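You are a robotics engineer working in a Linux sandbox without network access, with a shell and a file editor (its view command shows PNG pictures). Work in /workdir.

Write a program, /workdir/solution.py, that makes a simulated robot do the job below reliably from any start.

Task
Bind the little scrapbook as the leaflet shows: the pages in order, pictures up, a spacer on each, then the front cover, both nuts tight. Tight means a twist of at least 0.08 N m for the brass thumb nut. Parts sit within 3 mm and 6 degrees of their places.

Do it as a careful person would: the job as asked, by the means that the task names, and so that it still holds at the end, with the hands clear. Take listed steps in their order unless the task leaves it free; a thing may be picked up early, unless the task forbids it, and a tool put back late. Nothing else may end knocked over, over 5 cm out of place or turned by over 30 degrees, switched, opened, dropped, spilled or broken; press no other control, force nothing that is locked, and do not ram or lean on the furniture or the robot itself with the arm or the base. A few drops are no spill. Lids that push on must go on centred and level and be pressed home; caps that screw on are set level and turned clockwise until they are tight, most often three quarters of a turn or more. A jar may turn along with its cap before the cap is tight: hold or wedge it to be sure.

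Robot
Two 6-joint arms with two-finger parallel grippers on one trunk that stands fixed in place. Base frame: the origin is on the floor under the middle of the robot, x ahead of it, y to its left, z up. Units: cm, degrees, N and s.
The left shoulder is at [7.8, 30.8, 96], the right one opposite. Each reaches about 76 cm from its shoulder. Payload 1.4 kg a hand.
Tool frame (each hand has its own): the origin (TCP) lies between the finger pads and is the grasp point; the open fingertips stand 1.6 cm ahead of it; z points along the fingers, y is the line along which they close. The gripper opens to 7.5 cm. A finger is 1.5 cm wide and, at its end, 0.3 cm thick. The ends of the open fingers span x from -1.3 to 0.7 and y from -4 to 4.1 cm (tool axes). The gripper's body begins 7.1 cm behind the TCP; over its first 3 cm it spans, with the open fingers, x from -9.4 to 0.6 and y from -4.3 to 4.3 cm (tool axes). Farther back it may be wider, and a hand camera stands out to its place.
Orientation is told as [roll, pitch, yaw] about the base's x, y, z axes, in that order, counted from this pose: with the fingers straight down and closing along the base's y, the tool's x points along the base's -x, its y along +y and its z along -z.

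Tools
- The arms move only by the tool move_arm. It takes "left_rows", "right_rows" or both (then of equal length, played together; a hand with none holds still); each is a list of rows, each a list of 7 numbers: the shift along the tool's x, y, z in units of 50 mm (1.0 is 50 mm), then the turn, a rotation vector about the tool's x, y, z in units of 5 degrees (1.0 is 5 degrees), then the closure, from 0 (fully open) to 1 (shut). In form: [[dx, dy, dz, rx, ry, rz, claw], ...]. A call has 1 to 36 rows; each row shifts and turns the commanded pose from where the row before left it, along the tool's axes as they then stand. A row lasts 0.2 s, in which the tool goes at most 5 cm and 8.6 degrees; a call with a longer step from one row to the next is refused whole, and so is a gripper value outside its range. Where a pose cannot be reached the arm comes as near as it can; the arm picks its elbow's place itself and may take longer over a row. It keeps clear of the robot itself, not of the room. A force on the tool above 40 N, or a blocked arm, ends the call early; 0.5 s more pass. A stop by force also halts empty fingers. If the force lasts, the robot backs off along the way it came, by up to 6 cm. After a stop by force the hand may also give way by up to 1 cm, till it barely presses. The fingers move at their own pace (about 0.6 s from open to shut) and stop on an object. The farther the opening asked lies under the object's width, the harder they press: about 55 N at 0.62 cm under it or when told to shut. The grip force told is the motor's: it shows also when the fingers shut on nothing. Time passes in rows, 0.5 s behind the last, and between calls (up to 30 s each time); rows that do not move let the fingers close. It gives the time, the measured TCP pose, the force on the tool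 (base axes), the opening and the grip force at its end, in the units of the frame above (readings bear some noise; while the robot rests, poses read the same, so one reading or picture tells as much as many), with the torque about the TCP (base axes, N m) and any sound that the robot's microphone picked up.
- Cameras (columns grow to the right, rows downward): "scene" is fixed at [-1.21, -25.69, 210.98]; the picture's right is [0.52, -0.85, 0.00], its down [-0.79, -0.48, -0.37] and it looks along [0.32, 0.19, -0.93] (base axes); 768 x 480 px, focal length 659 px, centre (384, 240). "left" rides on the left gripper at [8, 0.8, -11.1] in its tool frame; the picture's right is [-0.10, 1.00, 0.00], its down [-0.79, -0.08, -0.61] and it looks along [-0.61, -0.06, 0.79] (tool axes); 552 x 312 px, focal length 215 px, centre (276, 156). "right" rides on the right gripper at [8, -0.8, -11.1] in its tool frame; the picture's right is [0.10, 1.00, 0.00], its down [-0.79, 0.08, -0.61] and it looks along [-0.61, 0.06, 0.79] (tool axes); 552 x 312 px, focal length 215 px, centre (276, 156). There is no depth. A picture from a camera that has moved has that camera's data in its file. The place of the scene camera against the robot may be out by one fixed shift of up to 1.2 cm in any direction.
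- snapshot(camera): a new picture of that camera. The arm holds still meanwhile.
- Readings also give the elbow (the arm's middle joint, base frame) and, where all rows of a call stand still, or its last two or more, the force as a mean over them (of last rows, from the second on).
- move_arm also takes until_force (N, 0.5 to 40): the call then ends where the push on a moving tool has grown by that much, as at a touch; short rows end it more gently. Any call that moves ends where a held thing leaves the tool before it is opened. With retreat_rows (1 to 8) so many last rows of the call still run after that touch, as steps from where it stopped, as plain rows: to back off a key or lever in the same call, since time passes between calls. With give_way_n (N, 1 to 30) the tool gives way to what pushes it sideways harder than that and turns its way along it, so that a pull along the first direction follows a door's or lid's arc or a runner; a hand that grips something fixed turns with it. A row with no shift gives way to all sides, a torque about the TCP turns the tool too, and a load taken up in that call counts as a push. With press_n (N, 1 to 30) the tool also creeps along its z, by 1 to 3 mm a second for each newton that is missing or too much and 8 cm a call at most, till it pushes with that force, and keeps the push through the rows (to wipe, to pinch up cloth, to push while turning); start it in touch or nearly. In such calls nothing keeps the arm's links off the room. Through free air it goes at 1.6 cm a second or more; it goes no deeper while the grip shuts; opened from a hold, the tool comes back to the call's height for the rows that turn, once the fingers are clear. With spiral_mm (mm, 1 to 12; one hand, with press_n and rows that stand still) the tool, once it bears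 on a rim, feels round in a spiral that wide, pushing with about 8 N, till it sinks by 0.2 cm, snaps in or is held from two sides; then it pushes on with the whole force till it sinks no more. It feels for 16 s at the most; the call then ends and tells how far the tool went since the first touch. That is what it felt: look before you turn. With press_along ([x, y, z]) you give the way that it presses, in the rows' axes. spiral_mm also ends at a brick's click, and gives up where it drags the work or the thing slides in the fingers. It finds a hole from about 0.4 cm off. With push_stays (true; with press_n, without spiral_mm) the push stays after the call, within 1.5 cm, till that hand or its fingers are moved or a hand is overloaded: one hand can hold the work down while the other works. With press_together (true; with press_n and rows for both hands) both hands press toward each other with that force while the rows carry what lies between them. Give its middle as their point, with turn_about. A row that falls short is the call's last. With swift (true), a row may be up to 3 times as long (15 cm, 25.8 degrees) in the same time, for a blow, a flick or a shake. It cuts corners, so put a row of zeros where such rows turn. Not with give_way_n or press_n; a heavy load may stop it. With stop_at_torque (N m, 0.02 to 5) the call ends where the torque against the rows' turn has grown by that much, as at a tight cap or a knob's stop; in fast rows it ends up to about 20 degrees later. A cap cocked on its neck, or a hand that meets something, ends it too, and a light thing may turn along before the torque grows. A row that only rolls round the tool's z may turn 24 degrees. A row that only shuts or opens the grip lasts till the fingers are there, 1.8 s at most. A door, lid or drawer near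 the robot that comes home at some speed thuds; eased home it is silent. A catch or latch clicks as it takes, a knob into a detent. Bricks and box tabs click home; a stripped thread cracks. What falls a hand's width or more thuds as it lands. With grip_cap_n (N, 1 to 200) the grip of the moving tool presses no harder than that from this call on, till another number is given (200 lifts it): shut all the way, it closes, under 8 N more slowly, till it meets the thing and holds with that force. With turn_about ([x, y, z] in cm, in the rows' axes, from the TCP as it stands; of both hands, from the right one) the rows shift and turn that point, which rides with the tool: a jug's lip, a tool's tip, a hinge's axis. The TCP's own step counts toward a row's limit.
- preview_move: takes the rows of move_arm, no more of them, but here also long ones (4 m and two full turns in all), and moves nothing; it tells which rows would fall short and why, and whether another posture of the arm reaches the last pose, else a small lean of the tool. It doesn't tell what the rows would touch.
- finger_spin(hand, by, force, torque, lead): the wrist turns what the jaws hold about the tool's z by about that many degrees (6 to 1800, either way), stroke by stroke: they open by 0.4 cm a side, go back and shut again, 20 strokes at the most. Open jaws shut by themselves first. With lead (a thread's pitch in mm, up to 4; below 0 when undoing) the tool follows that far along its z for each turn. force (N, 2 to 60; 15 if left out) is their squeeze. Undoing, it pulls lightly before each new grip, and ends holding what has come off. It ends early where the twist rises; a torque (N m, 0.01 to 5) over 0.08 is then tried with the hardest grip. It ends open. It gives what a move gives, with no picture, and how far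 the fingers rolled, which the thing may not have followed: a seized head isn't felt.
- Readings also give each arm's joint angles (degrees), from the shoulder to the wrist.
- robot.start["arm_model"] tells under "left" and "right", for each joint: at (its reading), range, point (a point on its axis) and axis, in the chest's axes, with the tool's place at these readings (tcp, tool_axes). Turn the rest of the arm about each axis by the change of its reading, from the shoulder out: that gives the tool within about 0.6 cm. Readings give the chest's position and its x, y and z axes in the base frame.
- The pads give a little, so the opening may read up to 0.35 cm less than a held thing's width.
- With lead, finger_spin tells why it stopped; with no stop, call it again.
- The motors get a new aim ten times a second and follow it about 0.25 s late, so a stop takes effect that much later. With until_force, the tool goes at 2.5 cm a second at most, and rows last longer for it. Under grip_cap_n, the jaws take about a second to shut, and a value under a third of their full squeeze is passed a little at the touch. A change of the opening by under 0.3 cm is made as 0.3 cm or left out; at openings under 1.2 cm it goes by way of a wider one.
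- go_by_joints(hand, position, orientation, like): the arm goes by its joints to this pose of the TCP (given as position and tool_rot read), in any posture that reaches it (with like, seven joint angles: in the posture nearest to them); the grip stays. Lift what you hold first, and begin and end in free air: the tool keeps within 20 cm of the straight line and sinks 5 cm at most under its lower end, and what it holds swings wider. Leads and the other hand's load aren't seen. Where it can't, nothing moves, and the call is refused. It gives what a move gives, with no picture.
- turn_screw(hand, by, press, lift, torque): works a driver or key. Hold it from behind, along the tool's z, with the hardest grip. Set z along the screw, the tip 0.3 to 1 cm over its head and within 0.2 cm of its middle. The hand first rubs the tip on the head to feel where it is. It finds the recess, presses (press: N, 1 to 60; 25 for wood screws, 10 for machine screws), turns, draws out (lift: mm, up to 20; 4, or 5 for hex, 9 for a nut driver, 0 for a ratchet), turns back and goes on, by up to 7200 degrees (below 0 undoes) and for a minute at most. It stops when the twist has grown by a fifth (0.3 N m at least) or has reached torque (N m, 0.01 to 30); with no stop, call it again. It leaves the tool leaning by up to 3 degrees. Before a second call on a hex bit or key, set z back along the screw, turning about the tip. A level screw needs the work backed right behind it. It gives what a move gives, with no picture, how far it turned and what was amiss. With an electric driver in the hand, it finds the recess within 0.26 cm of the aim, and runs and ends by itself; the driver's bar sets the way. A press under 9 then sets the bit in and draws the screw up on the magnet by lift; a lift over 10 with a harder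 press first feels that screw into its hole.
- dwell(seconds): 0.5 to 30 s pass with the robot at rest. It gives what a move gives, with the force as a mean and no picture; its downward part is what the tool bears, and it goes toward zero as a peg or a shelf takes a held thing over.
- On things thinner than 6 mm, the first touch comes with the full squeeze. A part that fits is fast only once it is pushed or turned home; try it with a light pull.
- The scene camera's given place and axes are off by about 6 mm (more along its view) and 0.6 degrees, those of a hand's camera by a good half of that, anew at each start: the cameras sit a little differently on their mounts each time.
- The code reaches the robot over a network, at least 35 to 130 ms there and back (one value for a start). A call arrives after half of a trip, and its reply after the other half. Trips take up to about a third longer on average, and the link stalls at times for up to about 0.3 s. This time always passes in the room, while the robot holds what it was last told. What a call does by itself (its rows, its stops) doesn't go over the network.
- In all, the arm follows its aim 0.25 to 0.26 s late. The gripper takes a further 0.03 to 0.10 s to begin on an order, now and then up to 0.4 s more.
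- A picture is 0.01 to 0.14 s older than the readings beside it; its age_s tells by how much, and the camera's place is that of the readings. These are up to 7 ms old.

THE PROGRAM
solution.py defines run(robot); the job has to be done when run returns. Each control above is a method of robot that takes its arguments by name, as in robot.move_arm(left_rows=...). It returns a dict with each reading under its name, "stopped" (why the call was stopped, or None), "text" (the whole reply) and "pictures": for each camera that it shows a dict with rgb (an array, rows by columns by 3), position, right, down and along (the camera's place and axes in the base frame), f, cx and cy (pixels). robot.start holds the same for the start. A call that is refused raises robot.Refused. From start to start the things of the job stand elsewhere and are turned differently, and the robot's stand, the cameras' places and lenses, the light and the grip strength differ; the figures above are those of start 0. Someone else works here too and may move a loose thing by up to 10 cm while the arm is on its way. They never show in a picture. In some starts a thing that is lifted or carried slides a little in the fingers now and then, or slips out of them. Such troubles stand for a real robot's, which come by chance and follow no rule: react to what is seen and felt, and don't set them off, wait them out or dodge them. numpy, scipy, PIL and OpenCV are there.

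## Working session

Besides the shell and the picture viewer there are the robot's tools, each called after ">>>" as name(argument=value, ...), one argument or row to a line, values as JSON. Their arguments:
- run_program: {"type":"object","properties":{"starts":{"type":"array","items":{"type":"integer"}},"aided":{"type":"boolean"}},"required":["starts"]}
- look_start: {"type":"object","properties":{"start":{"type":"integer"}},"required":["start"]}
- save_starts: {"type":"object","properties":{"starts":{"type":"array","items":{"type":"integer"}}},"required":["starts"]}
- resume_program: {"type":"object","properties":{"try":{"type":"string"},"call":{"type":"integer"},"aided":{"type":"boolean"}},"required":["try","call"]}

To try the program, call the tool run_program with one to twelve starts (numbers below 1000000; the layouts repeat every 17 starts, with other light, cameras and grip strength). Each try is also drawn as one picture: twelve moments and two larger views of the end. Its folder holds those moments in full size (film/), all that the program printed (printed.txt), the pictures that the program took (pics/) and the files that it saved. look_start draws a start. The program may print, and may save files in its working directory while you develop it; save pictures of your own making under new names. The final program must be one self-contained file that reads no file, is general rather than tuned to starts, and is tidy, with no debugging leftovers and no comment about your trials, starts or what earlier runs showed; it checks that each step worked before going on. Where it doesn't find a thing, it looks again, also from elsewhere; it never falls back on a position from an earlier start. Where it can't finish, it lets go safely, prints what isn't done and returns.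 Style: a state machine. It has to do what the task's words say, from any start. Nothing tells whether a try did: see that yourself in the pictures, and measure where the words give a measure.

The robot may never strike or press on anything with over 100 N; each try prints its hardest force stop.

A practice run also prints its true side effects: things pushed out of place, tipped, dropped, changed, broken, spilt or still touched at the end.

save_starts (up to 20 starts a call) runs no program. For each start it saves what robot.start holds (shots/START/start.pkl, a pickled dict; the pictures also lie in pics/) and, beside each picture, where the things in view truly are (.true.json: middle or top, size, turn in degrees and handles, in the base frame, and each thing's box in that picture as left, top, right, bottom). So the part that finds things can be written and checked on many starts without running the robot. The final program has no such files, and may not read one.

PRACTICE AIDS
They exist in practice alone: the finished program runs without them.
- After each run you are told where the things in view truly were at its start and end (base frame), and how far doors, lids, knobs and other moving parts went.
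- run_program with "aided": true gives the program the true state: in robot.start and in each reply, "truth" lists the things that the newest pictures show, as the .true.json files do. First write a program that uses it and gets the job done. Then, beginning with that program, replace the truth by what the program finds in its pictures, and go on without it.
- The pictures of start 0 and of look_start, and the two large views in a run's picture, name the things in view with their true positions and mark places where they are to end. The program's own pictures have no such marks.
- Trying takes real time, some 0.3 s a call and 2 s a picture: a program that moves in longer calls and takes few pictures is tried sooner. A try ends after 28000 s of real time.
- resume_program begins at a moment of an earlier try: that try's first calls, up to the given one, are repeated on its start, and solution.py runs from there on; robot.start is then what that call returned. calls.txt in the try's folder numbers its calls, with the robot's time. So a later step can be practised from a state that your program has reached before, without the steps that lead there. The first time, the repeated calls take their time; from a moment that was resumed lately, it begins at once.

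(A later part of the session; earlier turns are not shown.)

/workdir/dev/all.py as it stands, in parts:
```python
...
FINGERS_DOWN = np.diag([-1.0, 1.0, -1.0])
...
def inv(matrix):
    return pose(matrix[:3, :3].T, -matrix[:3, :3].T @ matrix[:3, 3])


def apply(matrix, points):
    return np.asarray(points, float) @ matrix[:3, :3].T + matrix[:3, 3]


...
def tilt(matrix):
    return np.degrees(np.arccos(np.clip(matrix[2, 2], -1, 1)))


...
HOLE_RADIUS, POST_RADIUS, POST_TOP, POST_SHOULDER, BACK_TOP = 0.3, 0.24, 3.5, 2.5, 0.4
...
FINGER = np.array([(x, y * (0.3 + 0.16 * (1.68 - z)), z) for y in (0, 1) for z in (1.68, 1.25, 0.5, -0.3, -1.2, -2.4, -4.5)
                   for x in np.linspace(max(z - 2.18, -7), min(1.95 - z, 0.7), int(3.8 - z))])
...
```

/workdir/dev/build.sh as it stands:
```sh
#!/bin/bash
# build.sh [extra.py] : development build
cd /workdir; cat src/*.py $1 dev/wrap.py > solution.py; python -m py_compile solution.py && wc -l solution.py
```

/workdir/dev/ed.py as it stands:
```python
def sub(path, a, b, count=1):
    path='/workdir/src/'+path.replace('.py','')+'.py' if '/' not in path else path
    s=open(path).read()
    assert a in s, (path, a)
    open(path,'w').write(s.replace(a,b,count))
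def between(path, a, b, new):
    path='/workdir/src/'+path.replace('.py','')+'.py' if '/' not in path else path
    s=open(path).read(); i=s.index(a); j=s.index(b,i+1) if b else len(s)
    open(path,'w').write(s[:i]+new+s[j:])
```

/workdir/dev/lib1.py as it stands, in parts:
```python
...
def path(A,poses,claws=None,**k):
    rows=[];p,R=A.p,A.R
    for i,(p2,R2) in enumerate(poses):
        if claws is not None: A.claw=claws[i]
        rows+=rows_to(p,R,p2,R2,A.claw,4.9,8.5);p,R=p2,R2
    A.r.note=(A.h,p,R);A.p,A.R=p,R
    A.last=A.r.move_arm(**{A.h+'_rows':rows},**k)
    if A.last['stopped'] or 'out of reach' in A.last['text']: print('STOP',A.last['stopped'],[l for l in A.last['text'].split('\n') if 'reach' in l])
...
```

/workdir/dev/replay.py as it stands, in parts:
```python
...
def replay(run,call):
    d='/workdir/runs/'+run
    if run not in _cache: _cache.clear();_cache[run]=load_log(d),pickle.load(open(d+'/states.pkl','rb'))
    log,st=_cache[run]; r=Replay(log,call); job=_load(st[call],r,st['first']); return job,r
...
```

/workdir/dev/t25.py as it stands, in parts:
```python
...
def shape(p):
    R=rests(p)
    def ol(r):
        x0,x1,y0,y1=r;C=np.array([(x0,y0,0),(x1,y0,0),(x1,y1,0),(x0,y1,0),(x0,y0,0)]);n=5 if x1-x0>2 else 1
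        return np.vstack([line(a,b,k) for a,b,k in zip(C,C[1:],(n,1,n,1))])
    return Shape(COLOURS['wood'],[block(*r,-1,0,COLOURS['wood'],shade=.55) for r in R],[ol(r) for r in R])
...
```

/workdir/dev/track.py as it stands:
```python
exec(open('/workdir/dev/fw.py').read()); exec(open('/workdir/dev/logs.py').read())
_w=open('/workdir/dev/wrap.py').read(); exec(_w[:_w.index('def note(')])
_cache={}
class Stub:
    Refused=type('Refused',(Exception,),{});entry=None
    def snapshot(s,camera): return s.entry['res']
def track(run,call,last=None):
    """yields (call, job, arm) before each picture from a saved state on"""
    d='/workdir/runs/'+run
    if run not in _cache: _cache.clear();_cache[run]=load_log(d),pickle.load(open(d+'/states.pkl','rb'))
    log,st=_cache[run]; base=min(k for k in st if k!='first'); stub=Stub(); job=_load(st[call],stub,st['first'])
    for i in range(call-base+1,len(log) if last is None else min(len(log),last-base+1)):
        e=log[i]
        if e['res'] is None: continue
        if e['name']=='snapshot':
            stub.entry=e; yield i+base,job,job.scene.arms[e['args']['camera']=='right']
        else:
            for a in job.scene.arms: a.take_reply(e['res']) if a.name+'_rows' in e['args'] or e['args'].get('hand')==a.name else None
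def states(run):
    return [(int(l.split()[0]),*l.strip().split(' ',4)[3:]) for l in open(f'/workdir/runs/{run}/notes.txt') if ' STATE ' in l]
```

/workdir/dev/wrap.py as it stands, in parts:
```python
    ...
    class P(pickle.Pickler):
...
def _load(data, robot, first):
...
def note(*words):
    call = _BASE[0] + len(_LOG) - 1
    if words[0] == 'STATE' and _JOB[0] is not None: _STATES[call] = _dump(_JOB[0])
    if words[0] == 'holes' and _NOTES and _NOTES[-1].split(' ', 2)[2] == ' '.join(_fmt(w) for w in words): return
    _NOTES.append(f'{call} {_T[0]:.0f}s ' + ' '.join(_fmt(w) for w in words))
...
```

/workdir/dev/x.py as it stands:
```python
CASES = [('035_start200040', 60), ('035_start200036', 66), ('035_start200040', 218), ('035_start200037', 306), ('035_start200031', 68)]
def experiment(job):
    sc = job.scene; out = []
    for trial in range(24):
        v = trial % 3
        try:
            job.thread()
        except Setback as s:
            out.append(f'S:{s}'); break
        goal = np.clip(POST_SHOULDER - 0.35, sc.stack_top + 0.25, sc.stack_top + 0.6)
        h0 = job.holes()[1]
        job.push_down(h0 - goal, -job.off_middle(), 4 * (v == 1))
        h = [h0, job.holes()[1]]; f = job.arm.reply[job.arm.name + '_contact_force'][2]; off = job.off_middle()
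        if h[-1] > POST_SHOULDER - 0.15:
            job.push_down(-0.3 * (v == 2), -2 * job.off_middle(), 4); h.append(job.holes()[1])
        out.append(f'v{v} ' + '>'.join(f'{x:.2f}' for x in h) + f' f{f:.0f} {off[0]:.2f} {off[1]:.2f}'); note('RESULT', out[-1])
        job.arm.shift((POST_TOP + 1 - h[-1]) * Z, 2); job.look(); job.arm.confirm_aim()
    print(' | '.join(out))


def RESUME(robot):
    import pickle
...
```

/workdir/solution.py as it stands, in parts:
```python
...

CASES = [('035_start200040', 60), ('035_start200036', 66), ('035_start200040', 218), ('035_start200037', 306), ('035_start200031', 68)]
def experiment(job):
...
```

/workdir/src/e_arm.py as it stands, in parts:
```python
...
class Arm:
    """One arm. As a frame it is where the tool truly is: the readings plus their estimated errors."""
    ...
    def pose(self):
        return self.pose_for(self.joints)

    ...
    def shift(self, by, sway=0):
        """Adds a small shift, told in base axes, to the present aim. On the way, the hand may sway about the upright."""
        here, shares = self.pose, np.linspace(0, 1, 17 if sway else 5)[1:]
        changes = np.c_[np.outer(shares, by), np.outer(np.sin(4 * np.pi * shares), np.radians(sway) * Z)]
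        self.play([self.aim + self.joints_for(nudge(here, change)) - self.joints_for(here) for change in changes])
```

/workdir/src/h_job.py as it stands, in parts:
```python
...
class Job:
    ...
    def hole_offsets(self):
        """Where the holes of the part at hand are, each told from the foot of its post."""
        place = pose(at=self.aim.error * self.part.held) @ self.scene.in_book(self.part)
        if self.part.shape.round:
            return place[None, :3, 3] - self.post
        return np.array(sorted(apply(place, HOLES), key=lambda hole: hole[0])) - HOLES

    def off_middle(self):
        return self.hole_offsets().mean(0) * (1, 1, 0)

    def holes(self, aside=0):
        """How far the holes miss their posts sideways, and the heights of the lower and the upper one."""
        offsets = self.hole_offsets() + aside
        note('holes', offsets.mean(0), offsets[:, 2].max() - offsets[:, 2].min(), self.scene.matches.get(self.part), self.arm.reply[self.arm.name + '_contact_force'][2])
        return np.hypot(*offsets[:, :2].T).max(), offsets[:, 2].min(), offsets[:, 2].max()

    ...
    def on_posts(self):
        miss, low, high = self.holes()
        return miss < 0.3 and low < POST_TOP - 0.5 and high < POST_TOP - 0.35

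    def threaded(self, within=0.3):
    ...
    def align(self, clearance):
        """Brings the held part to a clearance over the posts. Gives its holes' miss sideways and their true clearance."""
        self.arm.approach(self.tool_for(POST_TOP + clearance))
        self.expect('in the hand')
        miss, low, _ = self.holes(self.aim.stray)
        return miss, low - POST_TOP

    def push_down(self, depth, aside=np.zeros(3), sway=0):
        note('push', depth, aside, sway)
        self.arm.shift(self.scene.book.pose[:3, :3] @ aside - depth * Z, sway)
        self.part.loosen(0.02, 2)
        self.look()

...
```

```bash
cd /workdir; export OMP_NUM_THREADS=1 OPENBLAS_NUM_THREADS=1; cat > dev/x_res.py <<'E'

def RESUME(robot):
    import pickle
    key = lambda r: np.array(r['left_position'] + r['right_position'] if 'left_position' in r else list(next(iter(r['pictures'].values()))['position']) * 2)
    far = lambda case: np.abs(key(pickle.load(open(f'/workdir/runs/{case[0]}/log.pkl', 'rb'))[case[1]]['res']) - key(robot.start)).max()
    case = min(CASES, key=far); print(case, round(far(case), 3)); return case
E
python3 - <<'E'
s=open('/workdir/dev/x.py').read()
s=s[:s.index('def RESUME')]+open('/workdir/dev/x_res.py').read()
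open('/workdir/dev/x.py','w').write(s)
import pickle
r=pickle.load(open('/workdir/runs/035_start200036/log.pkl','rb'))
print(r[66]['res'].keys(), type(r[65]['res']['left_position']))
E
dev/build.sh dev/x.py; grep -n "sway" src/*.py
```

```text
dict_keys(['stopped', 'text', 'taken', 'truth', 'pictures']) <class 'list'>
2152 solution.py
src/e_arm.py:240:    def shift(self, by, sway=0):
src/e_arm.py:241:        """Adds a small shift, told in base axes, to the present aim. On the way, the hand may sway about the upright."""
src/e_arm.py:242:        here, shares = self.pose, np.linspace(0, 1, 17 if sway else 5)[1:]
src/e_arm.py:243:        changes = np.c_[np.outer(shares, by), np.outer(np.sin(4 * np.pi * shares), np.radians(sway) * Z)]
src/h_job.py:204:    def push_down(self, depth, aside=np.zeros(3), sway=0):
src/h_job.py:205:        note('push', depth, aside, sway)
src/h_job.py:206:        self.arm.shift(self.scene.book.pose[:3, :3] @ aside - depth * Z, sway)
```

>>> resume_program(
  try="035_start200036",
  call=66,
  aided=true,
)

```text
start 200036: the program ran to its end; ended at 107 s after 2 calls; force stops 0; side effects: mini spacer0 is still touched; picture: runs/037_start200036/film.png
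truly, at the start (base frame, cm): blue scrapbook page middle [42.0, 5.0, 75.7], turned -90.0 degrees; grey spacer strip middle [41.5, -23.5, 75.5], turned -90.0 degrees; yellow scrapbook page middle [51.2, 19.5, 75.7], turned -90.0 degrees; grey spacer strip middle [41.5, -29.0, 75.5], turned -90.0 degrees; green scrapbook page middle [51.2, 5.0, 75.7], turned -90.0 degrees; grey spacer strip middle [41.5, -34.5, 75.5], turned -90.0 degrees; pink scrapbook page middle [42.0, 19.5, 75.7], turned -90.0 degrees; grey spacer strip middle [41.5, -40.0, 75.5], turned -90.0 degrees; scrapbook front middle [51.2, -26.6, 75.6], turned -90.0 degrees; brass thumb nut middle [49.3, -35.9, 74.9], turned 92.0 degrees; brass thumb nut middle [49.5, -45.9, 74.9], turned -95.0 degrees; green craft board middle [47.0, -10.0, 74.6], turned -90.0 degrees; scrapbook back middle [49.5, -10.1, 77.1], turned -90.0 degrees
truly, at the end (base frame, cm): blue scrapbook page middle [49.5, -9.9, 76.1], turned -90.0 degrees; grey spacer strip middle [49.7, -5.2, 81.8], turned -90.0 degrees; yellow scrapbook page middle [51.2, 19.5, 75.7], turned -90.0 degrees; grey spacer strip middle [41.5, -29.0, 75.5], turned -90.0 degrees; green scrapbook page middle [51.2, 5.0, 75.7], turned -90.0 degrees; grey spacer strip middle [41.5, -34.5, 75.5], turned -90.0 degrees; pink scrapbook page middle [42.0, 19.5, 75.7], turned -90.0 degrees; grey spacer strip middle [41.5, -40.0, 75.5], turned -90.0 degrees; scrapbook front middle [51.2, -26.6, 75.6], turned -90.0 degrees; brass thumb nut middle [49.3, -35.9, 74.9], turned 92.0 degrees; brass thumb nut middle [49.5, -45.9, 74.9], turned -95.0 degrees; scrapbook back middle [49.5, -10.0, 77.1], turned -90.0 degrees; green craft board middle [47.0, -10.0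, 74.6], turned -90.0 degrees; scrapbook leaflet middle [75.8, -20.1, 86.8], turned -92.0 degrees; orange t-shirt middle [61.1, 48.7, 77.3], its own corners (two of the hem, then the upper outer ends) [[53.8, 48.7, 73.6], [61.0, 50.1, 73.6], [66.4, 39.4, 73.6], [56.2, 57.1, 73.6]], the middle of its top edge [69.0, 47.7, 74.2], 19% lying open
('035_start200037', 306) 29.46
S:the left hand has lost its hold
real 7 sim 106.7 calls 3 todo 7 setbacks 0
```

```bash
cd /workdir; export OMP_NUM_THREADS=1 OPENBLAS_NUM_THREADS=1; cat > dev/x_res.py <<'E'

def RESUME(robot):
    import pickle
    key = lambda r: np.array(r['left_position'] + r['right_position'])
    def far(case):
        log = pickle.load(open(f'/workdir/runs/{case[0]}/log.pkl', 'rb'))[:case[1] + 1]
        return np.abs(key([e['res'] for e in log if e['res'] and 'left_position' in e['res']][-1]) - key(robot.start)).max()
    case = min(CASES, key=far); assert far(case) < 0.5, far(case); return case
E
python3 - <<'E'
s=open('/workdir/dev/x.py').read()
s=s[:s.index('def RESUME')]+open('/workdir/dev/x_res.py').read()
open('/workdir/dev/x.py','w').write(s)
E
dev/build.sh dev/x.py
```

```text
2155 solution.py
```

>>> resume_program(
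  try="035_start200036",
  call=66,
  aided=true,
)

```text
start 200036: the program ran to its end; ended at 249 s after 90 calls; force stops 0; side effects: mini leaf blue is still touched; mini spacer0 is still touched; picture: runs/038_start200036/film.png
truly, at the start (base frame, cm): blue scrapbook page middle [42.0, 5.0, 75.7], turned -90.0 degrees; grey spacer strip middle [41.5, -23.5, 75.5], turned -90.0 degrees; yellow scrapbook page middle [51.2, 19.5, 75.7], turned -90.0 degrees; grey spacer strip middle [41.5, -29.0, 75.5], turned -90.0 degrees; green scrapbook page middle [51.2, 5.0, 75.7], turned -90.0 degrees; grey spacer strip middle [41.5, -34.5, 75.5], turned -90.0 degrees; pink scrapbook page middle [42.0, 19.5, 75.7], turned -90.0 degrees; grey spacer strip middle [41.5, -40.0, 75.5], turned -90.0 degrees; scrapbook front middle [51.2, -26.6, 75.6], turned -90.0 degrees; brass thumb nut middle [49.3, -35.9, 74.9], turned 92.0 degrees; brass thumb nut middle [49.5, -45.9, 74.9], turned -95.0 degrees; green craft board middle [47.0, -10.0, 74.6], turned -90.0 degrees; scrapbook back middle [49.5, -10.1, 77.1], turned -90.0 degrees
truly, at the end (base frame, cm): blue scrapbook page middle [49.7, -10.2, 78.7], turned -91.0 degrees; grey spacer strip middle [49.8, -5.5, 79.7], turned -91.0 degrees; yellow scrapbook page middle [51.2, 19.5, 75.7], turned -90.0 degrees; grey spacer strip middle [41.5, -29.0, 75.5], turned -90.0 degrees; green scrapbook page middle [51.2, 5.0, 75.7], turned -90.0 degrees; grey spacer strip middle [41.5, -34.5, 75.5], turned -90.0 degrees; pink scrapbook page middle [42.0, 19.5, 75.7], turned -90.0 degrees; grey spacer strip middle [41.5, -40.0, 75.5], turned -90.0 degrees; scrapbook front middle [51.2, -26.6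, 75.6], turned -90.0 degrees; brass thumb nut middle [49.3, -35.9, 74.9], turned 92.0 degrees; brass thumb nut middle [49.5, -45.9, 74.9], turned -95.0 degrees; scrapbook back middle [49.5, -10.1, 77.1], turned -90.0 degrees; green craft board middle [47.0, -10.0, 74.6], turned -90.0 degrees; scrapbook leaflet middle [75.8, -20.1, 86.8], turned -92.0 degrees; orange t-shirt middle [61.1, 48.7, 77.3], its own corners (two of the hem, then the upper outer ends) [[53.8, 48.7, 73.6], [61.0, 50.1, 73.6], [66.4, 39.4, 73.6], [56.2, 57.1, 73.6]], the middle of its top edge [69.0, 47.7, 74.2], 19% lying open
v0 2.69>1.17 f1 0.01 0.03 | v1 2.90>1.05 f5 0.06 0.07 | v2 2.93>1.15 f2 0.02 0.05 | v0 2.55>2.53>1.03 f9 0.01 0.13 | S:a picture shows nothing that is known
real 325 sim 248.7 calls 91 todo 12 setbacks 0
```

```bash
cd /workdir; export OMP_NUM_THREADS=1 OPENBLAS_NUM_THREADS=1; sed -i 's/goal = np.clip(POST_SHOULDER - 0.35, sc.stack_top + 0.25, sc.stack_top + 0.6)/goal = max(1.9, sc.stack_top + 0.7)/; s/range(24)/range(30)/' dev/x.py; dev/build.sh dev/x.py
```

```text
2155 solution.py
```

>>> resume_program(
  try="035_start200036",
  call=66,
  aided=true,
)

```text
start 200036: the program ran to its end; ended at 569 s after 338 calls; force stops 0; side effects: mini spacer0 is still touched; picture: runs/039_start200036/film.png
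truly, at the start (base frame, cm): blue scrapbook page middle [42.0, 5.0, 75.7], turned -90.0 degrees; grey spacer strip middle [41.5, -23.5, 75.5], turned -90.0 degrees; yellow scrapbook page middle [51.2, 19.5, 75.7], turned -90.0 degrees; grey spacer strip middle [41.5, -29.0, 75.5], turned -90.0 degrees; green scrapbook page middle [51.2, 5.0, 75.7], turned -90.0 degrees; grey spacer strip middle [41.5, -34.5, 75.5], turned -90.0 degrees; pink scrapbook page middle [42.0, 19.5, 75.7], turned -90.0 degrees; grey spacer strip middle [41.5, -40.0, 75.5], turned -90.0 degrees; scrapbook front middle [51.2, -26.6, 75.6], turned -90.0 degrees; brass thumb nut middle [49.3, -35.9, 74.9], turned 92.0 degrees; brass thumb nut middle [49.5, -45.9, 74.9], turned -95.0 degrees; green craft board middle [47.0, -10.0, 74.6], turned -90.0 degrees; scrapbook back middle [49.5, -10.1, 77.1], turned -90.0 degrees
truly, at the end (base frame, cm): blue scrapbook page middle [49.4, -9.9, 76.1], turned -90.0 degrees; grey spacer strip middle [49.4, -5.5, 79.2], turned -91.0 degrees; yellow scrapbook page middle [51.2, 19.5, 75.7], turned -90.0 degrees; grey spacer strip middle [41.5, -29.0, 75.5], turned -90.0 degrees; green scrapbook page middle [51.2, 5.0, 75.7], turned -90.0 degrees; grey spacer strip middle [41.5, -34.5, 75.5], turned -90.0 degrees; pink scrapbook page middle [42.0, 19.5, 75.7], turned -90.0 degrees; grey spacer strip middle [41.5, -40.0, 75.5], turned -90.0 degrees; scrapbook front middle [51.2, -26.6, 75.6], turned -90.0 degrees; brass thumb nut middle [49.3, -35.9, 74.9], turned 92.0 degrees; brass thumb nut middle [49.5, -45.9, 74.9], turned -95.0 degrees; scrapbook back middle [49.4, -10.0, 77.1], turned -90.0 degrees; green craft board middle [47.0, -10.0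, 74.6], turned -90.0 degrees; scrapbook leaflet middle [75.8, -20.1, 86.8], turned -92.0 degrees; orange t-shirt middle [61.1, 48.7, 77.3], its own corners (two of the hem, then the upper outer ends) [[53.8, 48.7, 73.6], [61.0, 50.1, 73.6], [66.4, 39.4, 73.6], [56.2, 57.1, 73.6]], the middle of its top edge [69.0, 47.7, 74.2], 19% lying open
v0 2.92>1.77 f0 -0.01 0.12 | v1 2.62>1.43 f-1 -0.03 0.03 | v2 2.94>1.96 f1 -0.07 0.02 | v0 2.98>1.90 f1 0.01 0.12 | v1 2.98>1.32 f-0 -0.05 0.03 | v2 2.85>2.00 f0 -0.04 0.08 | v0 2.82>2.03 f-1 -0.10 -0.00 | v1 2.86>1.58 f0 -0.05 0.07 | v2 2.83>1.78 f1 -0.10 0.04 | v0 2.82>1.80 f0 -0.02 0.11 | v1 2.53>1.68 f0 0.00 0.08 | v2 2.70>1.96 f-0 -0.05 0.07 | v0 2.76>1.93 f1 -0.02 0.04 | v1 2.87>1.62 f-0 -0.10 0.05 | v2 2.45>1.76 f1 -0.09 0.02 | v0 2.72>2.18 f1 -0.01 0.12 | v1 2.75>1.66 f0 -0.07 0.04 | v2 2.41>1.84 f1 -0.11 0.03 | v0 2.87>2.49>1.54 f4 -0.06 0.03 | v1 2.81>1.82 f1 -0.07 0.02 | v2 2.88>1.87 f0 -0.01 0.07 | v0 2.90>1.68 f1 -0.04 0.12 | v1 2.80>1.99 f1 -0.01 0.08 | v2 2.51>2.50>1.73 f3 -0.03 0.02 | S:the spacer is not seen in the hand
real 856 sim 568.8 calls 339 todo 12 setbacks 0
```

```bash
cd /workdir; export OMP_NUM_THREADS=1 OPENBLAS_NUM_THREADS=1
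cat > dev/x.py <<'E'

CASES = [('035_start200040', 60), ('035_start200036', 66), ('035_start200040', 218), ('035_start200037', 306), ('035_start200031', 68)]
def experiment(job):
    sc = job.scene; out = []; v = 0; planned = job.part.frame.local
    try:
      for attempt in range(110):
        miss, clearance = job.align(0.35)
        if tilt(inv(planned) @ job.part.frame.local) > 6: out.append('tipped'); break
        if miss > 0.13 or not 0.03 < clearance < 0.6: continue
        job.push_down(clearance + 0.9)
        miss, low, high = job.holes()
        if job.on_posts(): out.append('ON'); continue
        if miss > 0.25: out.append('far'); continue
        v = (v + 1) % 2; tip = POST_TOP - 0.15 < low < POST_TOP + 0.1
        job.push_down(0.2 if tip else 0.6, -2 * v * job.off_middle(), 4)
        m2, l2, h2 = job.holes()
        out.append(f'v{v} m{miss:.2f} {low:.2f}>{l2:.2f}' + ' ON' * job.on_posts()); note('RESULT', out[-1])
        if l2 < 2.8: job.arm.shift((POST_TOP + 0.5 - l2) * Z)
    except Setback as s: out.append(str(s))
    print(' | '.join(out).replace('0.', '.'))
E
cat dev/x_res.py >> dev/x.py; dev/build.sh dev/x.py
```

```text
2154 solution.py
```

>>> resume_program(
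  try="035_start200040",
  call=218,
  aided=true,
)

```text
start 200040: the program ran to its end; ended at 324 s after 6 calls; force stops 0; side effects: mini spacer2 is still touched; picture: runs/040_start200040/film.png
truly, at the start (base frame, cm): blue scrapbook page middle [47.0, 10.0, 75.7], turned -90.0 degrees; grey spacer strip middle [46.5, -18.5, 75.5], turned -90.0 degrees; yellow scrapbook page middle [56.2, 24.5, 75.7], turned -90.0 degrees; grey spacer strip middle [46.5, -24.0, 75.5], turned -90.0 degrees; green scrapbook page middle [56.2, 10.0, 75.7], turned -90.0 degrees; grey spacer strip middle [46.5, -29.5, 75.5], turned -90.0 degrees; pink scrapbook page middle [47.0, 24.5, 75.7], turned -90.0 degrees; grey spacer strip middle [46.5, -35.0, 75.5], turned -90.0 degrees; scrapbook front middle [56.2, -21.6, 75.6], turned -90.0 degrees; brass thumb nut middle [58.1, -39.3, 74.9], turned -33.0 degrees; brass thumb nut middle [57.1, -44.4, 74.0], turned 48.0 degrees; green craft board middle [52.0, -5.0, 74.6], turned -90.0 degrees; scrapbook back middle [54.5, -5.1, 77.1], turned -90.0 degrees
truly, at the end (base frame, cm): blue scrapbook page middle [54.6, -4.9, 76.1], turned -90.0 degrees; grey spacer strip middle [54.6, -0.3, 76.1], turned -89.0 degrees; yellow scrapbook page middle [54.6, -5.0, 76.6], turned -89.0 degrees; grey spacer strip middle [54.6, -0.2, 76.7], turned -90.0 degrees; green scrapbook page middle [54.7, -4.9, 77.1], turned -89.0 degrees; grey spacer strip middle [54.7, -0.2, 79.1], turned -89.0 degrees; pink scrapbook page middle [47.0, 24.5, 75.7], turned -90.0 degrees; grey spacer strip middle [46.5, -35.0, 75.5], turned -90.0 degrees; scrapbook front middle [56.2, -21.6, 75.6], turned -90.0 degrees; brass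 thumb nut middle [58.1, -39.3, 74.9], turned -33.0 degrees; brass thumb nut middle [57.1, -44.4, 74.0], turned 48.0 degrees; scrapbook back middle [54.5, -5.0, 77.1], turned -90.0 degrees; green craft board middle [52.0, -5.0, 74.6], turned -90.0 degrees; scrapbook leaflet middle [85.9, -11.6, 86.8], turned -80.0 degrees; orange t-shirt middle [66.1, 53.7, 77.3], its own corners (two of the hem, then the upper outer ends) [[58.8, 53.7, 73.6], [66.0, 55.1, 73.6], [71.4, 44.3, 73.6], [61.2, 62.1, 73.6]], the middle of its top edge [74.0, 52.7, 74.2], 19% lying open
Traceback (most recent call last):
  File "solution.py", line 2144, in run
    globals().get('experiment', Job.run)(_JOB[0])
    ~~~~~~~~~~~~~~~~~~~~~~~~~~~~~~~~~~~~^^^^^^^^^
  File "solution.py", line 2073, in experiment
    out.append(f'v{v} m{miss:.2f} {low:.2f}>{l2:.2f}' + ' ON' * job.on_posts()); note('RESULT', out[-1])
                                                        ~~~~~~^~~~~~~~~~~~~~~~
TypeError: can't multiply sequence by non-int of type 'numpy.bool'

real 18 sim 324.1 calls 7 todo 8 setbacks 0
```

>>> resume_program(
  try="035_start200037",
  call=306,
  aided=true,
)

```text
start 200037: the program ran to its end; ended at 501 s after 10 calls; force stops 0; side effects: mini spacer2 is still touched; mini leaf pink is still touched; picture: runs/041_start200037/film.png
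truly, at the start (base frame, cm): blue scrapbook page middle [47.0, 5.0, 75.7], turned -90.0 degrees; grey spacer strip middle [46.5, -23.5, 75.5], turned -90.0 degrees; yellow scrapbook page middle [56.2, 19.5, 75.7], turned -90.0 degrees; grey spacer strip middle [46.5, -29.0, 75.5], turned -90.0 degrees; green scrapbook page middle [56.2, 5.0, 75.7], turned -90.0 degrees; grey spacer strip middle [46.5, -34.5, 75.5], turned -90.0 degrees; pink scrapbook page middle [47.0, 19.5, 75.7], turned -90.0 degrees; grey spacer strip middle [46.5, -40.0, 75.5], turned -90.0 degrees; scrapbook front middle [56.2, -26.6, 75.6], turned -90.0 degrees; brass thumb nut middle [56.2, -37.5, 74.9], turned -90.0 degrees; brass thumb nut middle [56.2, -42.5, 74.9], turned -90.0 degrees; green craft board middle [52.0, -10.0, 74.6], turned -90.0 degrees; scrapbook back middle [54.5, -10.1, 77.1], turned -90.0 degrees
truly, at the end (base frame, cm): blue scrapbook page middle [54.7, -10.0, 76.0], turned -88.0 degrees; grey spacer strip middle [54.5, -5.3, 76.1], turned -89.0 degrees; yellow scrapbook page middle [54.6, -10.0, 76.6], turned -89.0 degrees; grey spacer strip middle [54.6, -5.3, 76.6], turned 91.0 degrees; green scrapbook page middle [54.6, -10.0, 77.1], turned -89.0 degrees; grey spacer strip middle [54.5, -5.4, 77.1], turned -90.0 degrees; pink scrapbook page middle [54.6, -9.9, 79.1], turned -90.0 degrees; grey spacer strip middle [46.5, -40.0, 75.5], turned -90.0 degrees; scrapbook front middle [56.2, -26.6, 75.6], turned -90.0 degrees; brass thumb nut middle [56.2, -37.5, 74.9], turned -90.0 degrees; brass thumb nut middle [56.2, -42.5, 74.9], turned -90.0 degrees; scrapbook back middle [54.6, -10.1, 77.1], turned -90.0 degrees; green craft board middle [52.0, -10.0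, 74.6], turned -90.0 degrees; scrapbook leaflet middle [84.2, -19.8, 86.8], turned -79.0 degrees
Traceback (most recent call last):
  File "solution.py", line 2144, in run
    globals().get('experiment', Job.run)(_JOB[0])
    ~~~~~~~~~~~~~~~~~~~~~~~~~~~~~~~~~~~~^^^^^^^^^
  File "solution.py", line 2073, in experiment
    out.append(f'v{v} m{miss:.2f} {low:.2f}>{l2:.2f}' + ' ON' * job.on_posts()); note('RESULT', out[-1])
                                                        ~~~~~~^~~~~~~~~~~~~~~~
TypeError: can't multiply sequence by non-int of type 'numpy.bool'

real 34 sim 500.9 calls 11 todo 7 setbacks 0
```

```bash
cd /workdir; sed -i "s/' ON' \* job.on_posts()/' ON' * bool(job.on_posts())/" dev/x.py; dev/build.sh dev/x.py; cat runs/041_start200037/notes.txt | head -12; ls runs/041_start200037/film
```

```text
2154 solution.py
308 488s holes [-0.49 -0.20 3.72] 0.36 0.97 0.60
310 491s holes [-0.07 0.22 3.80] 0.35 0.98 -0.20
312 495s holes [0.05 -0.06 4.27] 0.39 0.96 0.10
312 495s push 1.48 [0.00 0.00 0.00] 0
314 496s holes [0.11 0.00 3.72] 0.39 0.96 5.30
314 496s push 0.20 [-0.23 -0.01 -0.00] 4
316 501s holes [0.09 0.05 2.85] 0.38 0.95 3.10
Traceback (most recent call last):
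  File "solution.py", line 2144, in run
    globals().get('experiment', Job.run)(_JOB[0])
    ~~~~~~~~~~~~~~~~~~~~~~~~~~~~~~~~~~~~^^^^^^^^^
  File "solution.py", line 2073, in experiment
00_0s.png
01_35s.png
02_56s.png
03_83s.png
04_110s.png
05_143s.png
06_173s.png
07_223s.png
08_283s.png
09_357s.png
10_423s.png
11_501s.png
```

View /workdir/runs/041_start200037/film.png

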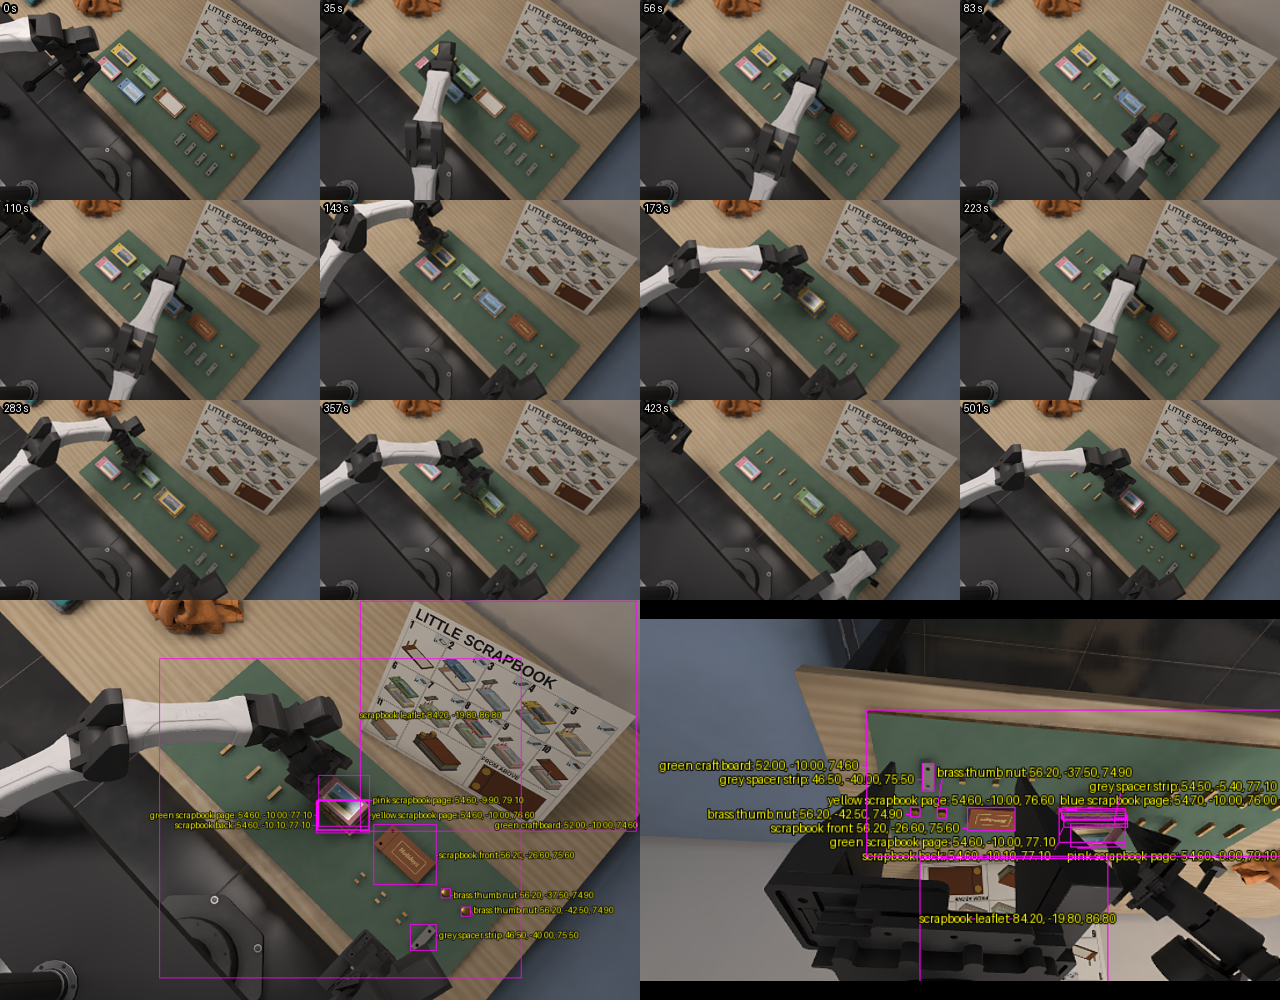

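```bash
cd /workdir; export OMP_NUM_THREADS=1 OPENBLAS_NUM_THREADS=1; cat > dev/t62.py <<'E'
"""fingertip heights under the held part's lower hole when threading"""
exec(open('/workdir/dev/replay.py').read())
import glob,os
for run in [os.path.basename(r) for r in sorted(glob.glob('/workdir/runs/035*'))]:
    st=pickle.load(open('/workdir/runs/'+run+'/states.pkl','rb'));S=states(run);o=[]
    for (c,s,*n),nx in zip(S,S[1:]):
        if s!='thread' or nx[0] not in st: continue
        j=_load(st[nx[0]],Stub(),st['first'])
        if not (j.part and j.part.held): continue
        sc=j.scene;P=np.vstack([apply(inv(sc.book.pose)@j.arm.pose,(FINGER+j.arm.width/2*Y)*(1,s,1)) for s in (-1,1)])
        low=j.hole_offsets()[:,2].min();k=P[:,2].argmin()
        o.append(f"{j.part.name[:2]}{low-P[k,2]:.2f}/{tilt(j.arm.pose@pose(FINGERS_DOWN)):.0f}")
        if run[-2:]=='37' and 'pink' in j.part.name: print('  pink',c,P[k].round(2),round(low,2),sc.stack_top,rel(inv(j.part.frame.local)))
    print(run[-6:],*o)
E
python3 dev/t62.py
```

```text
200031 bl0.30/20 sp0.28/23 ye0.34/21 sp0.43/22 gr0.54/18 sp0.33/21 pi0.43/17 sp0.30/22 sp-0.24/26 fr0.31/20
200036 bl0.30/28 sp0.33/8 ye0.32/28 sp0.37/9 gr0.52/28 sp0.41/7 pi0.40/28 sp0.25/10 fr0.27/7
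  pink 306 [-2.97  0.44  2.75] 3.52 1.9 [ -0.06   0.77   1.14 111.18 110.67 -25.  ]
  pink 383 [-2.92  0.31  2.58] 3.46 1.9 [ -0.07   0.79   1.08 110.38 109.73 -25.17]
  pink 460 [-2.99 -0.1   2.46] 3.43 1.9 [ -0.09   0.92   0.83 102.97  99.26 -32.36]
  pink 533 [-3.14  0.07  2.69] 2.56 1.9 [  -0.     -0.52    1.81 -111.41  111.96   27.83]
200037 bl0.66/31 sp0.53/29 ye0.41/39 sp0.18/28 gr0.73/51 sp0.61/29 pi0.77/35 pi0.88/37 pi0.97/35 pi-0.13/27 sp0.39/28 fr0.63/28
200039 bl0.19/6 sp0.35/10 sp0.37/11 ye0.47/32 sp0.39/4 gr0.56/36 sp-0.15/9 pi0.20/31 sp0.19/7 fr0.35/0
200040 bl0.31/28 sp0.57/33 ye0.42/31 sp0.43/33 gr0.42/29 sp0.34/33 sp0.54/36 pi0.54/32 sp0.19/32 fr0.53/31
200041 bl0.56/22 sp-0.05/16 ye0.26/27 sp0.15/19 gr0.69/21 sp0.39/19 pi0.22/21 sp0.09/19 fr0.13/19
200045 bl0.23/9 sp0.58/21 ye0.53/10 sp0.66/35 gr0.58/9 sp0.41/41 pi0.22/9 sp0.33/39 fr0.34/39
200051 bl0.07/9 sp0.17/17 ye0.36/9 sp0.38/14 gr0.27/9 sp0.36/17 pi0.22/5 sp0.08/16 fr0.65/13
```

```bash
cd /workdir; export OMP_NUM_THREADS=1 OPENBLAS_NUM_THREADS=1
cat > dev/t63.py <<'E'
"""heights of the holes after the last push of each attempt, long parts; est and truth"""
import re,glob,pickle,numpy as np
R=[]
for d in sorted(glob.glob('/workdir/runs/03[0125]_*')):
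    L=pickle.load(open(d+'/log.pkl','rb'));N=[l.split() for l in open(d+'/notes.txt') if l[:1].isdigit()];state=name=None;pend=False
    for i,w in enumerate(N):
        if w[2]=='STATE': state,name=w[3],w[4];pend=False
        if w[2]=='push': pend=True
        if w[2]=='holes' and pend and state=='thread':
            pend=False;v=[float(x) for x in re.findall(r'-?\d+\.\d+',' '.join(w[3:]))]
            if len(v)<6: continue
            t=L[int(w[0])]['res'].get('truth') or [];m=[x for x in t if name in x['name']]
            if m and name!='spacer':
                x=m[0];R.append((v[2]-v[3]/2,v[2]+v[3]/2,v[5],v[4],d[-15:],w[0],name,x['foot_top_z'][0]-75.4,x['tilt']))
A=np.array([r[:4] for r in R]);bl=A[:,2]>3
print(len(A),bl.sum());print('blocked, by high:',np.histogram(A[bl,1],np.arange(2.6,4.2,.1))[0]);print('blocked, by low: ',np.histogram(A[bl,0],np.arange(2.6,4.2,.1))[0])
for r in R:
    if r[2]>2.5 and r[1]<3.42: print(*[f'{x:.2f}' if isinstance(x,float) else x for x in r])
E
python3 dev/t63.py
```

```text
278 114
blocked, by high: [ 0  1  0  1  1  2  7  1  8 18 30 29  4 10  2]
blocked, by low:  [ 3  1  3  3  3  0  1  2 32 58  8  0  0  0  0]
3.21 3.42 4.00 0.96 030_start200026 178 green 3.10 4
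2.62 2.63 2.60 0.97 030_start200028 38 blue 2.60 1
2.65 3.15 2.60 0.99 031_start200033 108 yellow 2.40 11
2.63 3.13 3.20 0.98 031_start200033 116 yellow 2.40 11
2.63 2.65 2.60 0.94 031_start200034 38 blue 2.50 1
2.65 3.02 3.40 0.96 031_start200035 124 yellow 2.40 9
2.61 2.98 3.10 0.97 031_start200035 253 pink 2.40 7
2.71 2.71 3.90 0.94 035_start200031 400 front 2.70 0
2.85 3.19 4.40 0.99 035_start200037 338 pink 2.60 9
2.86 3.27 4.10 0.97 035_start200037 354 pink 2.60 10
2.99 3.38 3.00 0.95 035_start200037 366 pink 2.80 9
2.85 3.23 5.70 0.99 035_start200037 405 pink 2.60 9
2.91 3.29 3.90 0.94 035_start200037 443 pink 2.70 9
2.92 3.30 3.50 0.98 035_start200037 478 pink 2.80 7
2.92 3.33 6.30 0.95 035_start200037 490 pink 2.80 7
2.60 2.61 3.00 0.96 035_start200039 49 blue 2.60 0
2.62 2.80 2.80 0.98 035_start200039 293 pink 2.50 8
3.06 3.26 5.40 0.99 035_start200040 471 front 3.00 3
3.06 3.26 5.30 0.99 035_start200040 477 front 3.00 3
3.04 3.25 3.50 0.99 035_start200040 499 front 3.00 4
```

>>> resume_program(
  try="035_start200040",
  call=218,
  aided=true,
)

```text
start 200040: the program ran to its end; ended at 457 s after 103 calls; force stops 0; side effects: mini spacer2 is still touched; picture: runs/042_start200040/film.png
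truly, at the start (base frame, cm): blue scrapbook page middle [47.0, 10.0, 75.7], turned -90.0 degrees; grey spacer strip middle [46.5, -18.5, 75.5], turned -90.0 degrees; yellow scrapbook page middle [56.2, 24.5, 75.7], turned -90.0 degrees; grey spacer strip middle [46.5, -24.0, 75.5], turned -90.0 degrees; green scrapbook page middle [56.2, 10.0, 75.7], turned -90.0 degrees; grey spacer strip middle [46.5, -29.5, 75.5], turned -90.0 degrees; pink scrapbook page middle [47.0, 24.5, 75.7], turned -90.0 degrees; grey spacer strip middle [46.5, -35.0, 75.5], turned -90.0 degrees; scrapbook front middle [56.2, -21.6, 75.6], turned -90.0 degrees; brass thumb nut middle [58.1, -39.3, 74.9], turned -33.0 degrees; brass thumb nut middle [57.1, -44.4, 74.0], turned 48.0 degrees; green craft board middle [52.0, -5.0, 74.6], turned -90.0 degrees; scrapbook back middle [54.5, -5.1, 77.1], turned -90.0 degrees
truly, at the end (base frame, cm): blue scrapbook page middle [54.6, -5.0, 76.1], turned -91.0 degrees; grey spacer strip middle [54.6, -0.4, 76.1], turned -91.0 degrees; yellow scrapbook page middle [54.5, -5.1, 76.6], turned -90.0 degrees; grey spacer strip middle [54.5, -0.4, 76.7], turned -90.0 degrees; green scrapbook page middle [54.4, -5.1, 77.1], turned -91.0 degrees; grey spacer strip middle [54.5, -0.5, 79.7], turned -91.0 degrees; pink scrapbook page middle [47.0, 24.5, 75.7], turned -90.0 degrees; grey spacer strip middle [46.5, -35.0, 75.5], turned -90.0 degrees; scrapbook front middle [56.2, -21.6, 75.6], turned -90.0 degrees; brass thumb nut middle [58.1, -39.3, 74.9], turned -33.0 degrees; brass thumb nut middle [57.1, -44.4, 74.0], turned 48.0 degrees; scrapbook back middle [54.5, -5.1, 77.1], turned -91.0 degrees; green craft board middle [52.0, -5.0, 74.6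], turned -90.0 degrees; scrapbook leaflet middle [85.9, -11.6, 86.8], turned -80.0 degrees; orange t-shirt middle [66.1, 53.7, 77.3], its own corners (two of the hem, then the upper outer ends) [[58.8, 53.7, 73.6], [66.0, 55.1, 73.6], [71.4, 44.3, 73.6], [61.2, 62.1, 73.6]], the middle of its top edge [74.0, 52.7, 74.2], 19% lying open
v1 m.15 3.26>2.01 ON | v0 m.13 3.22>2.22 ON | ON | v1 m.22 3.46>2.54 ON | ON | ON | ON | ON | ON | ON | v0 m.18 3.40>2.57 ON | ON | ON | ON | v1 m.12 3.20>2.46 ON | tipped
real 320 sim 457.1 calls 104 todo 8 setbacks 0
```

```bash
cd /workdir; export OMP_NUM_THREADS=1 OPENBLAS_NUM_THREADS=1; python3 - <<'E'
exec(open('/workdir/dev/ed.py').read())
sub('h_job','''        miss, low, high = self.holes()
        return miss < 0.3 and low < POST_TOP - 0.5 and high < POST_TOP - 0.35
''','''        """Whether both posts are in the holes. A spacer's height is seen less surely, so it has to be farther down."""
        miss, low, high = self.holes()
        return miss < 0.3 and (high < POST_TOP - 0.2 if self.part.shape.long else max(low + 0.15, high) < POST_TOP - 0.35)
''')
E
sed -i 's/range(110)/range(70)/' dev/x.py; dev/build.sh dev/x.py
```

```text
2155 solution.py
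```

>>> resume_program(
  try="035_start200037",
  call=306,
  aided=true,
)

```text
start 200037: the program ran to its end; ended at 517 s after 19 calls; force stops 0; side effects: mini leaf pink is still touched; picture: runs/043_start200037/film.png
truly, at the start (base frame, cm): blue scrapbook page middle [47.0, 5.0, 75.7], turned -90.0 degrees; grey spacer strip middle [46.5, -23.5, 75.5], turned -90.0 degrees; yellow scrapbook page middle [56.2, 19.5, 75.7], turned -90.0 degrees; grey spacer strip middle [46.5, -29.0, 75.5], turned -90.0 degrees; green scrapbook page middle [56.2, 5.0, 75.7], turned -90.0 degrees; grey spacer strip middle [46.5, -34.5, 75.5], turned -90.0 degrees; pink scrapbook page middle [47.0, 19.5, 75.7], turned -90.0 degrees; grey spacer strip middle [46.5, -40.0, 75.5], turned -90.0 degrees; scrapbook front middle [56.2, -26.6, 75.6], turned -90.0 degrees; brass thumb nut middle [56.2, -37.5, 74.9], turned -90.0 degrees; brass thumb nut middle [56.2, -42.5, 74.9], turned -90.0 degrees; green craft board middle [52.0, -10.0, 74.6], turned -90.0 degrees; scrapbook back middle [54.5, -10.1, 77.1], turned -90.0 degrees
truly, at the end (base frame, cm): blue scrapbook page middle [54.7, -10.0, 76.1], turned -88.0 degrees; grey spacer strip middle [54.5, -5.3, 76.1], turned -89.0 degrees; yellow scrapbook page middle [54.6, -10.0, 76.6], turned -89.0 degrees; grey spacer strip middle [54.6, -5.3, 76.7], turned 91.0 degrees; green scrapbook page middle [54.5, -9.9, 77.1], turned -90.0 degrees; grey spacer strip middle [54.5, -5.3, 77.2], turned -90.0 degrees; pink scrapbook page middle [54.7, -10.0, 80.4], turned -89.0 degrees; grey spacer strip middle [46.5, -40.0, 75.5], turned -90.0 degrees; scrapbook front middle [56.2, -26.6,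 75.6], turned -90.0 degrees; brass thumb nut middle [56.2, -37.5, 74.9], turned -90.0 degrees; brass thumb nut middle [56.2, -42.5, 74.9], turned -90.0 degrees; scrapbook back middle [54.6, -10.0, 77.1], turned -90.0 degrees; green craft board middle [52.0, -10.0, 74.6], turned -90.0 degrees; scrapbook leaflet middle [84.2, -19.8, 86.8], turned -79.0 degrees
v1 m.10 3.54>2.67 ON | far | tipped
real 68 sim 516.6 calls 20 todo 7 setbacks 0
```

```bash
cd /workdir; export OMP_NUM_THREADS=1 OPENBLAS_NUM_THREADS=1; python3 - <<'E'
import pickle
for run,key in (('043_start200037','pink'),('042_start200040','spacer')):
    L=pickle.load(open(f'runs/{run}/log.pkl','rb'));N=[l.strip() for l in open(f'runs/{run}/notes.txt')];base=306 if key=='pink' else 218
    out=[]
    for l in N:
        c=int(l.split()[0]);t=L[c-base]['res'].get('truth') or [];m=[x for x in t if key in x['name']]
        if m and ('holes' in l or 'push' in l):
            x=max(m,key=lambda x:x['centre'][2]);out.append(f"{l[:60]} | t{x['tilt']} y{x['yaw']}" if key=='pink' else ('P' if l.endswith(' 0') else 'S') if 'push' in l else str(x['tilt']))
    print(('\n' if key=='pink' else ' ').join(out))
E
```

```text
308 488s holes [-0.38 -0.22 3.73] 0.36 0.97 2.30 | t9 y-90.0
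310 492s holes [0.04 0.11 4.26] 0.38 0.95 0.60 | t9 y-90.0
312 495s holes [-0.04 0.05 3.94] 0.36 0.97 0.90 | t9 y-90.0
312 495s push 1.16 [0.00 0.00 0.00] 0 | t9 y-90.0
314 497s holes [0.09 0.01 3.72] 0.37 0.96 5.10 | t9 y-89.0
314 497s push 0.20 [-0.17 -0.02 -0.00] 4 | t9 y-89.0
316 501s holes [0.11 0.12 2.84] 0.32 0.92 4.00 | t8 y-90.0
319 506s holes [0.01 -0.03 4.33] 0.38 0.90 0.70 | t9 y-90.0
321 510s holes [0.01 -0.07 4.19] 0.39 0.92 0.50 | t9 y-90.0
321 510s push 1.40 [0.00 0.00 0.00] 0 | t9 y-90.0
323 512s holes [0.23 -0.15 3.63] 0.35 0.92 2.80 | t6 y-88.0
325 517s holes [0.11 0.05 4.26] 0.36 0.88 0.70 | t8 y-89.0
3 3 3 P 3 S 4 3 P 3 S 3 3 4 3 P 3 3 3 P 3 S 4 3 3 3 P 3 3 P 3 3 3 P 3 3 P 3 3 2 3 P 3 3 P 3 3 P 3 S 7 6 P 6 4 4 P 4 3 P 3 3 3 3 P 4 S 3 3
```

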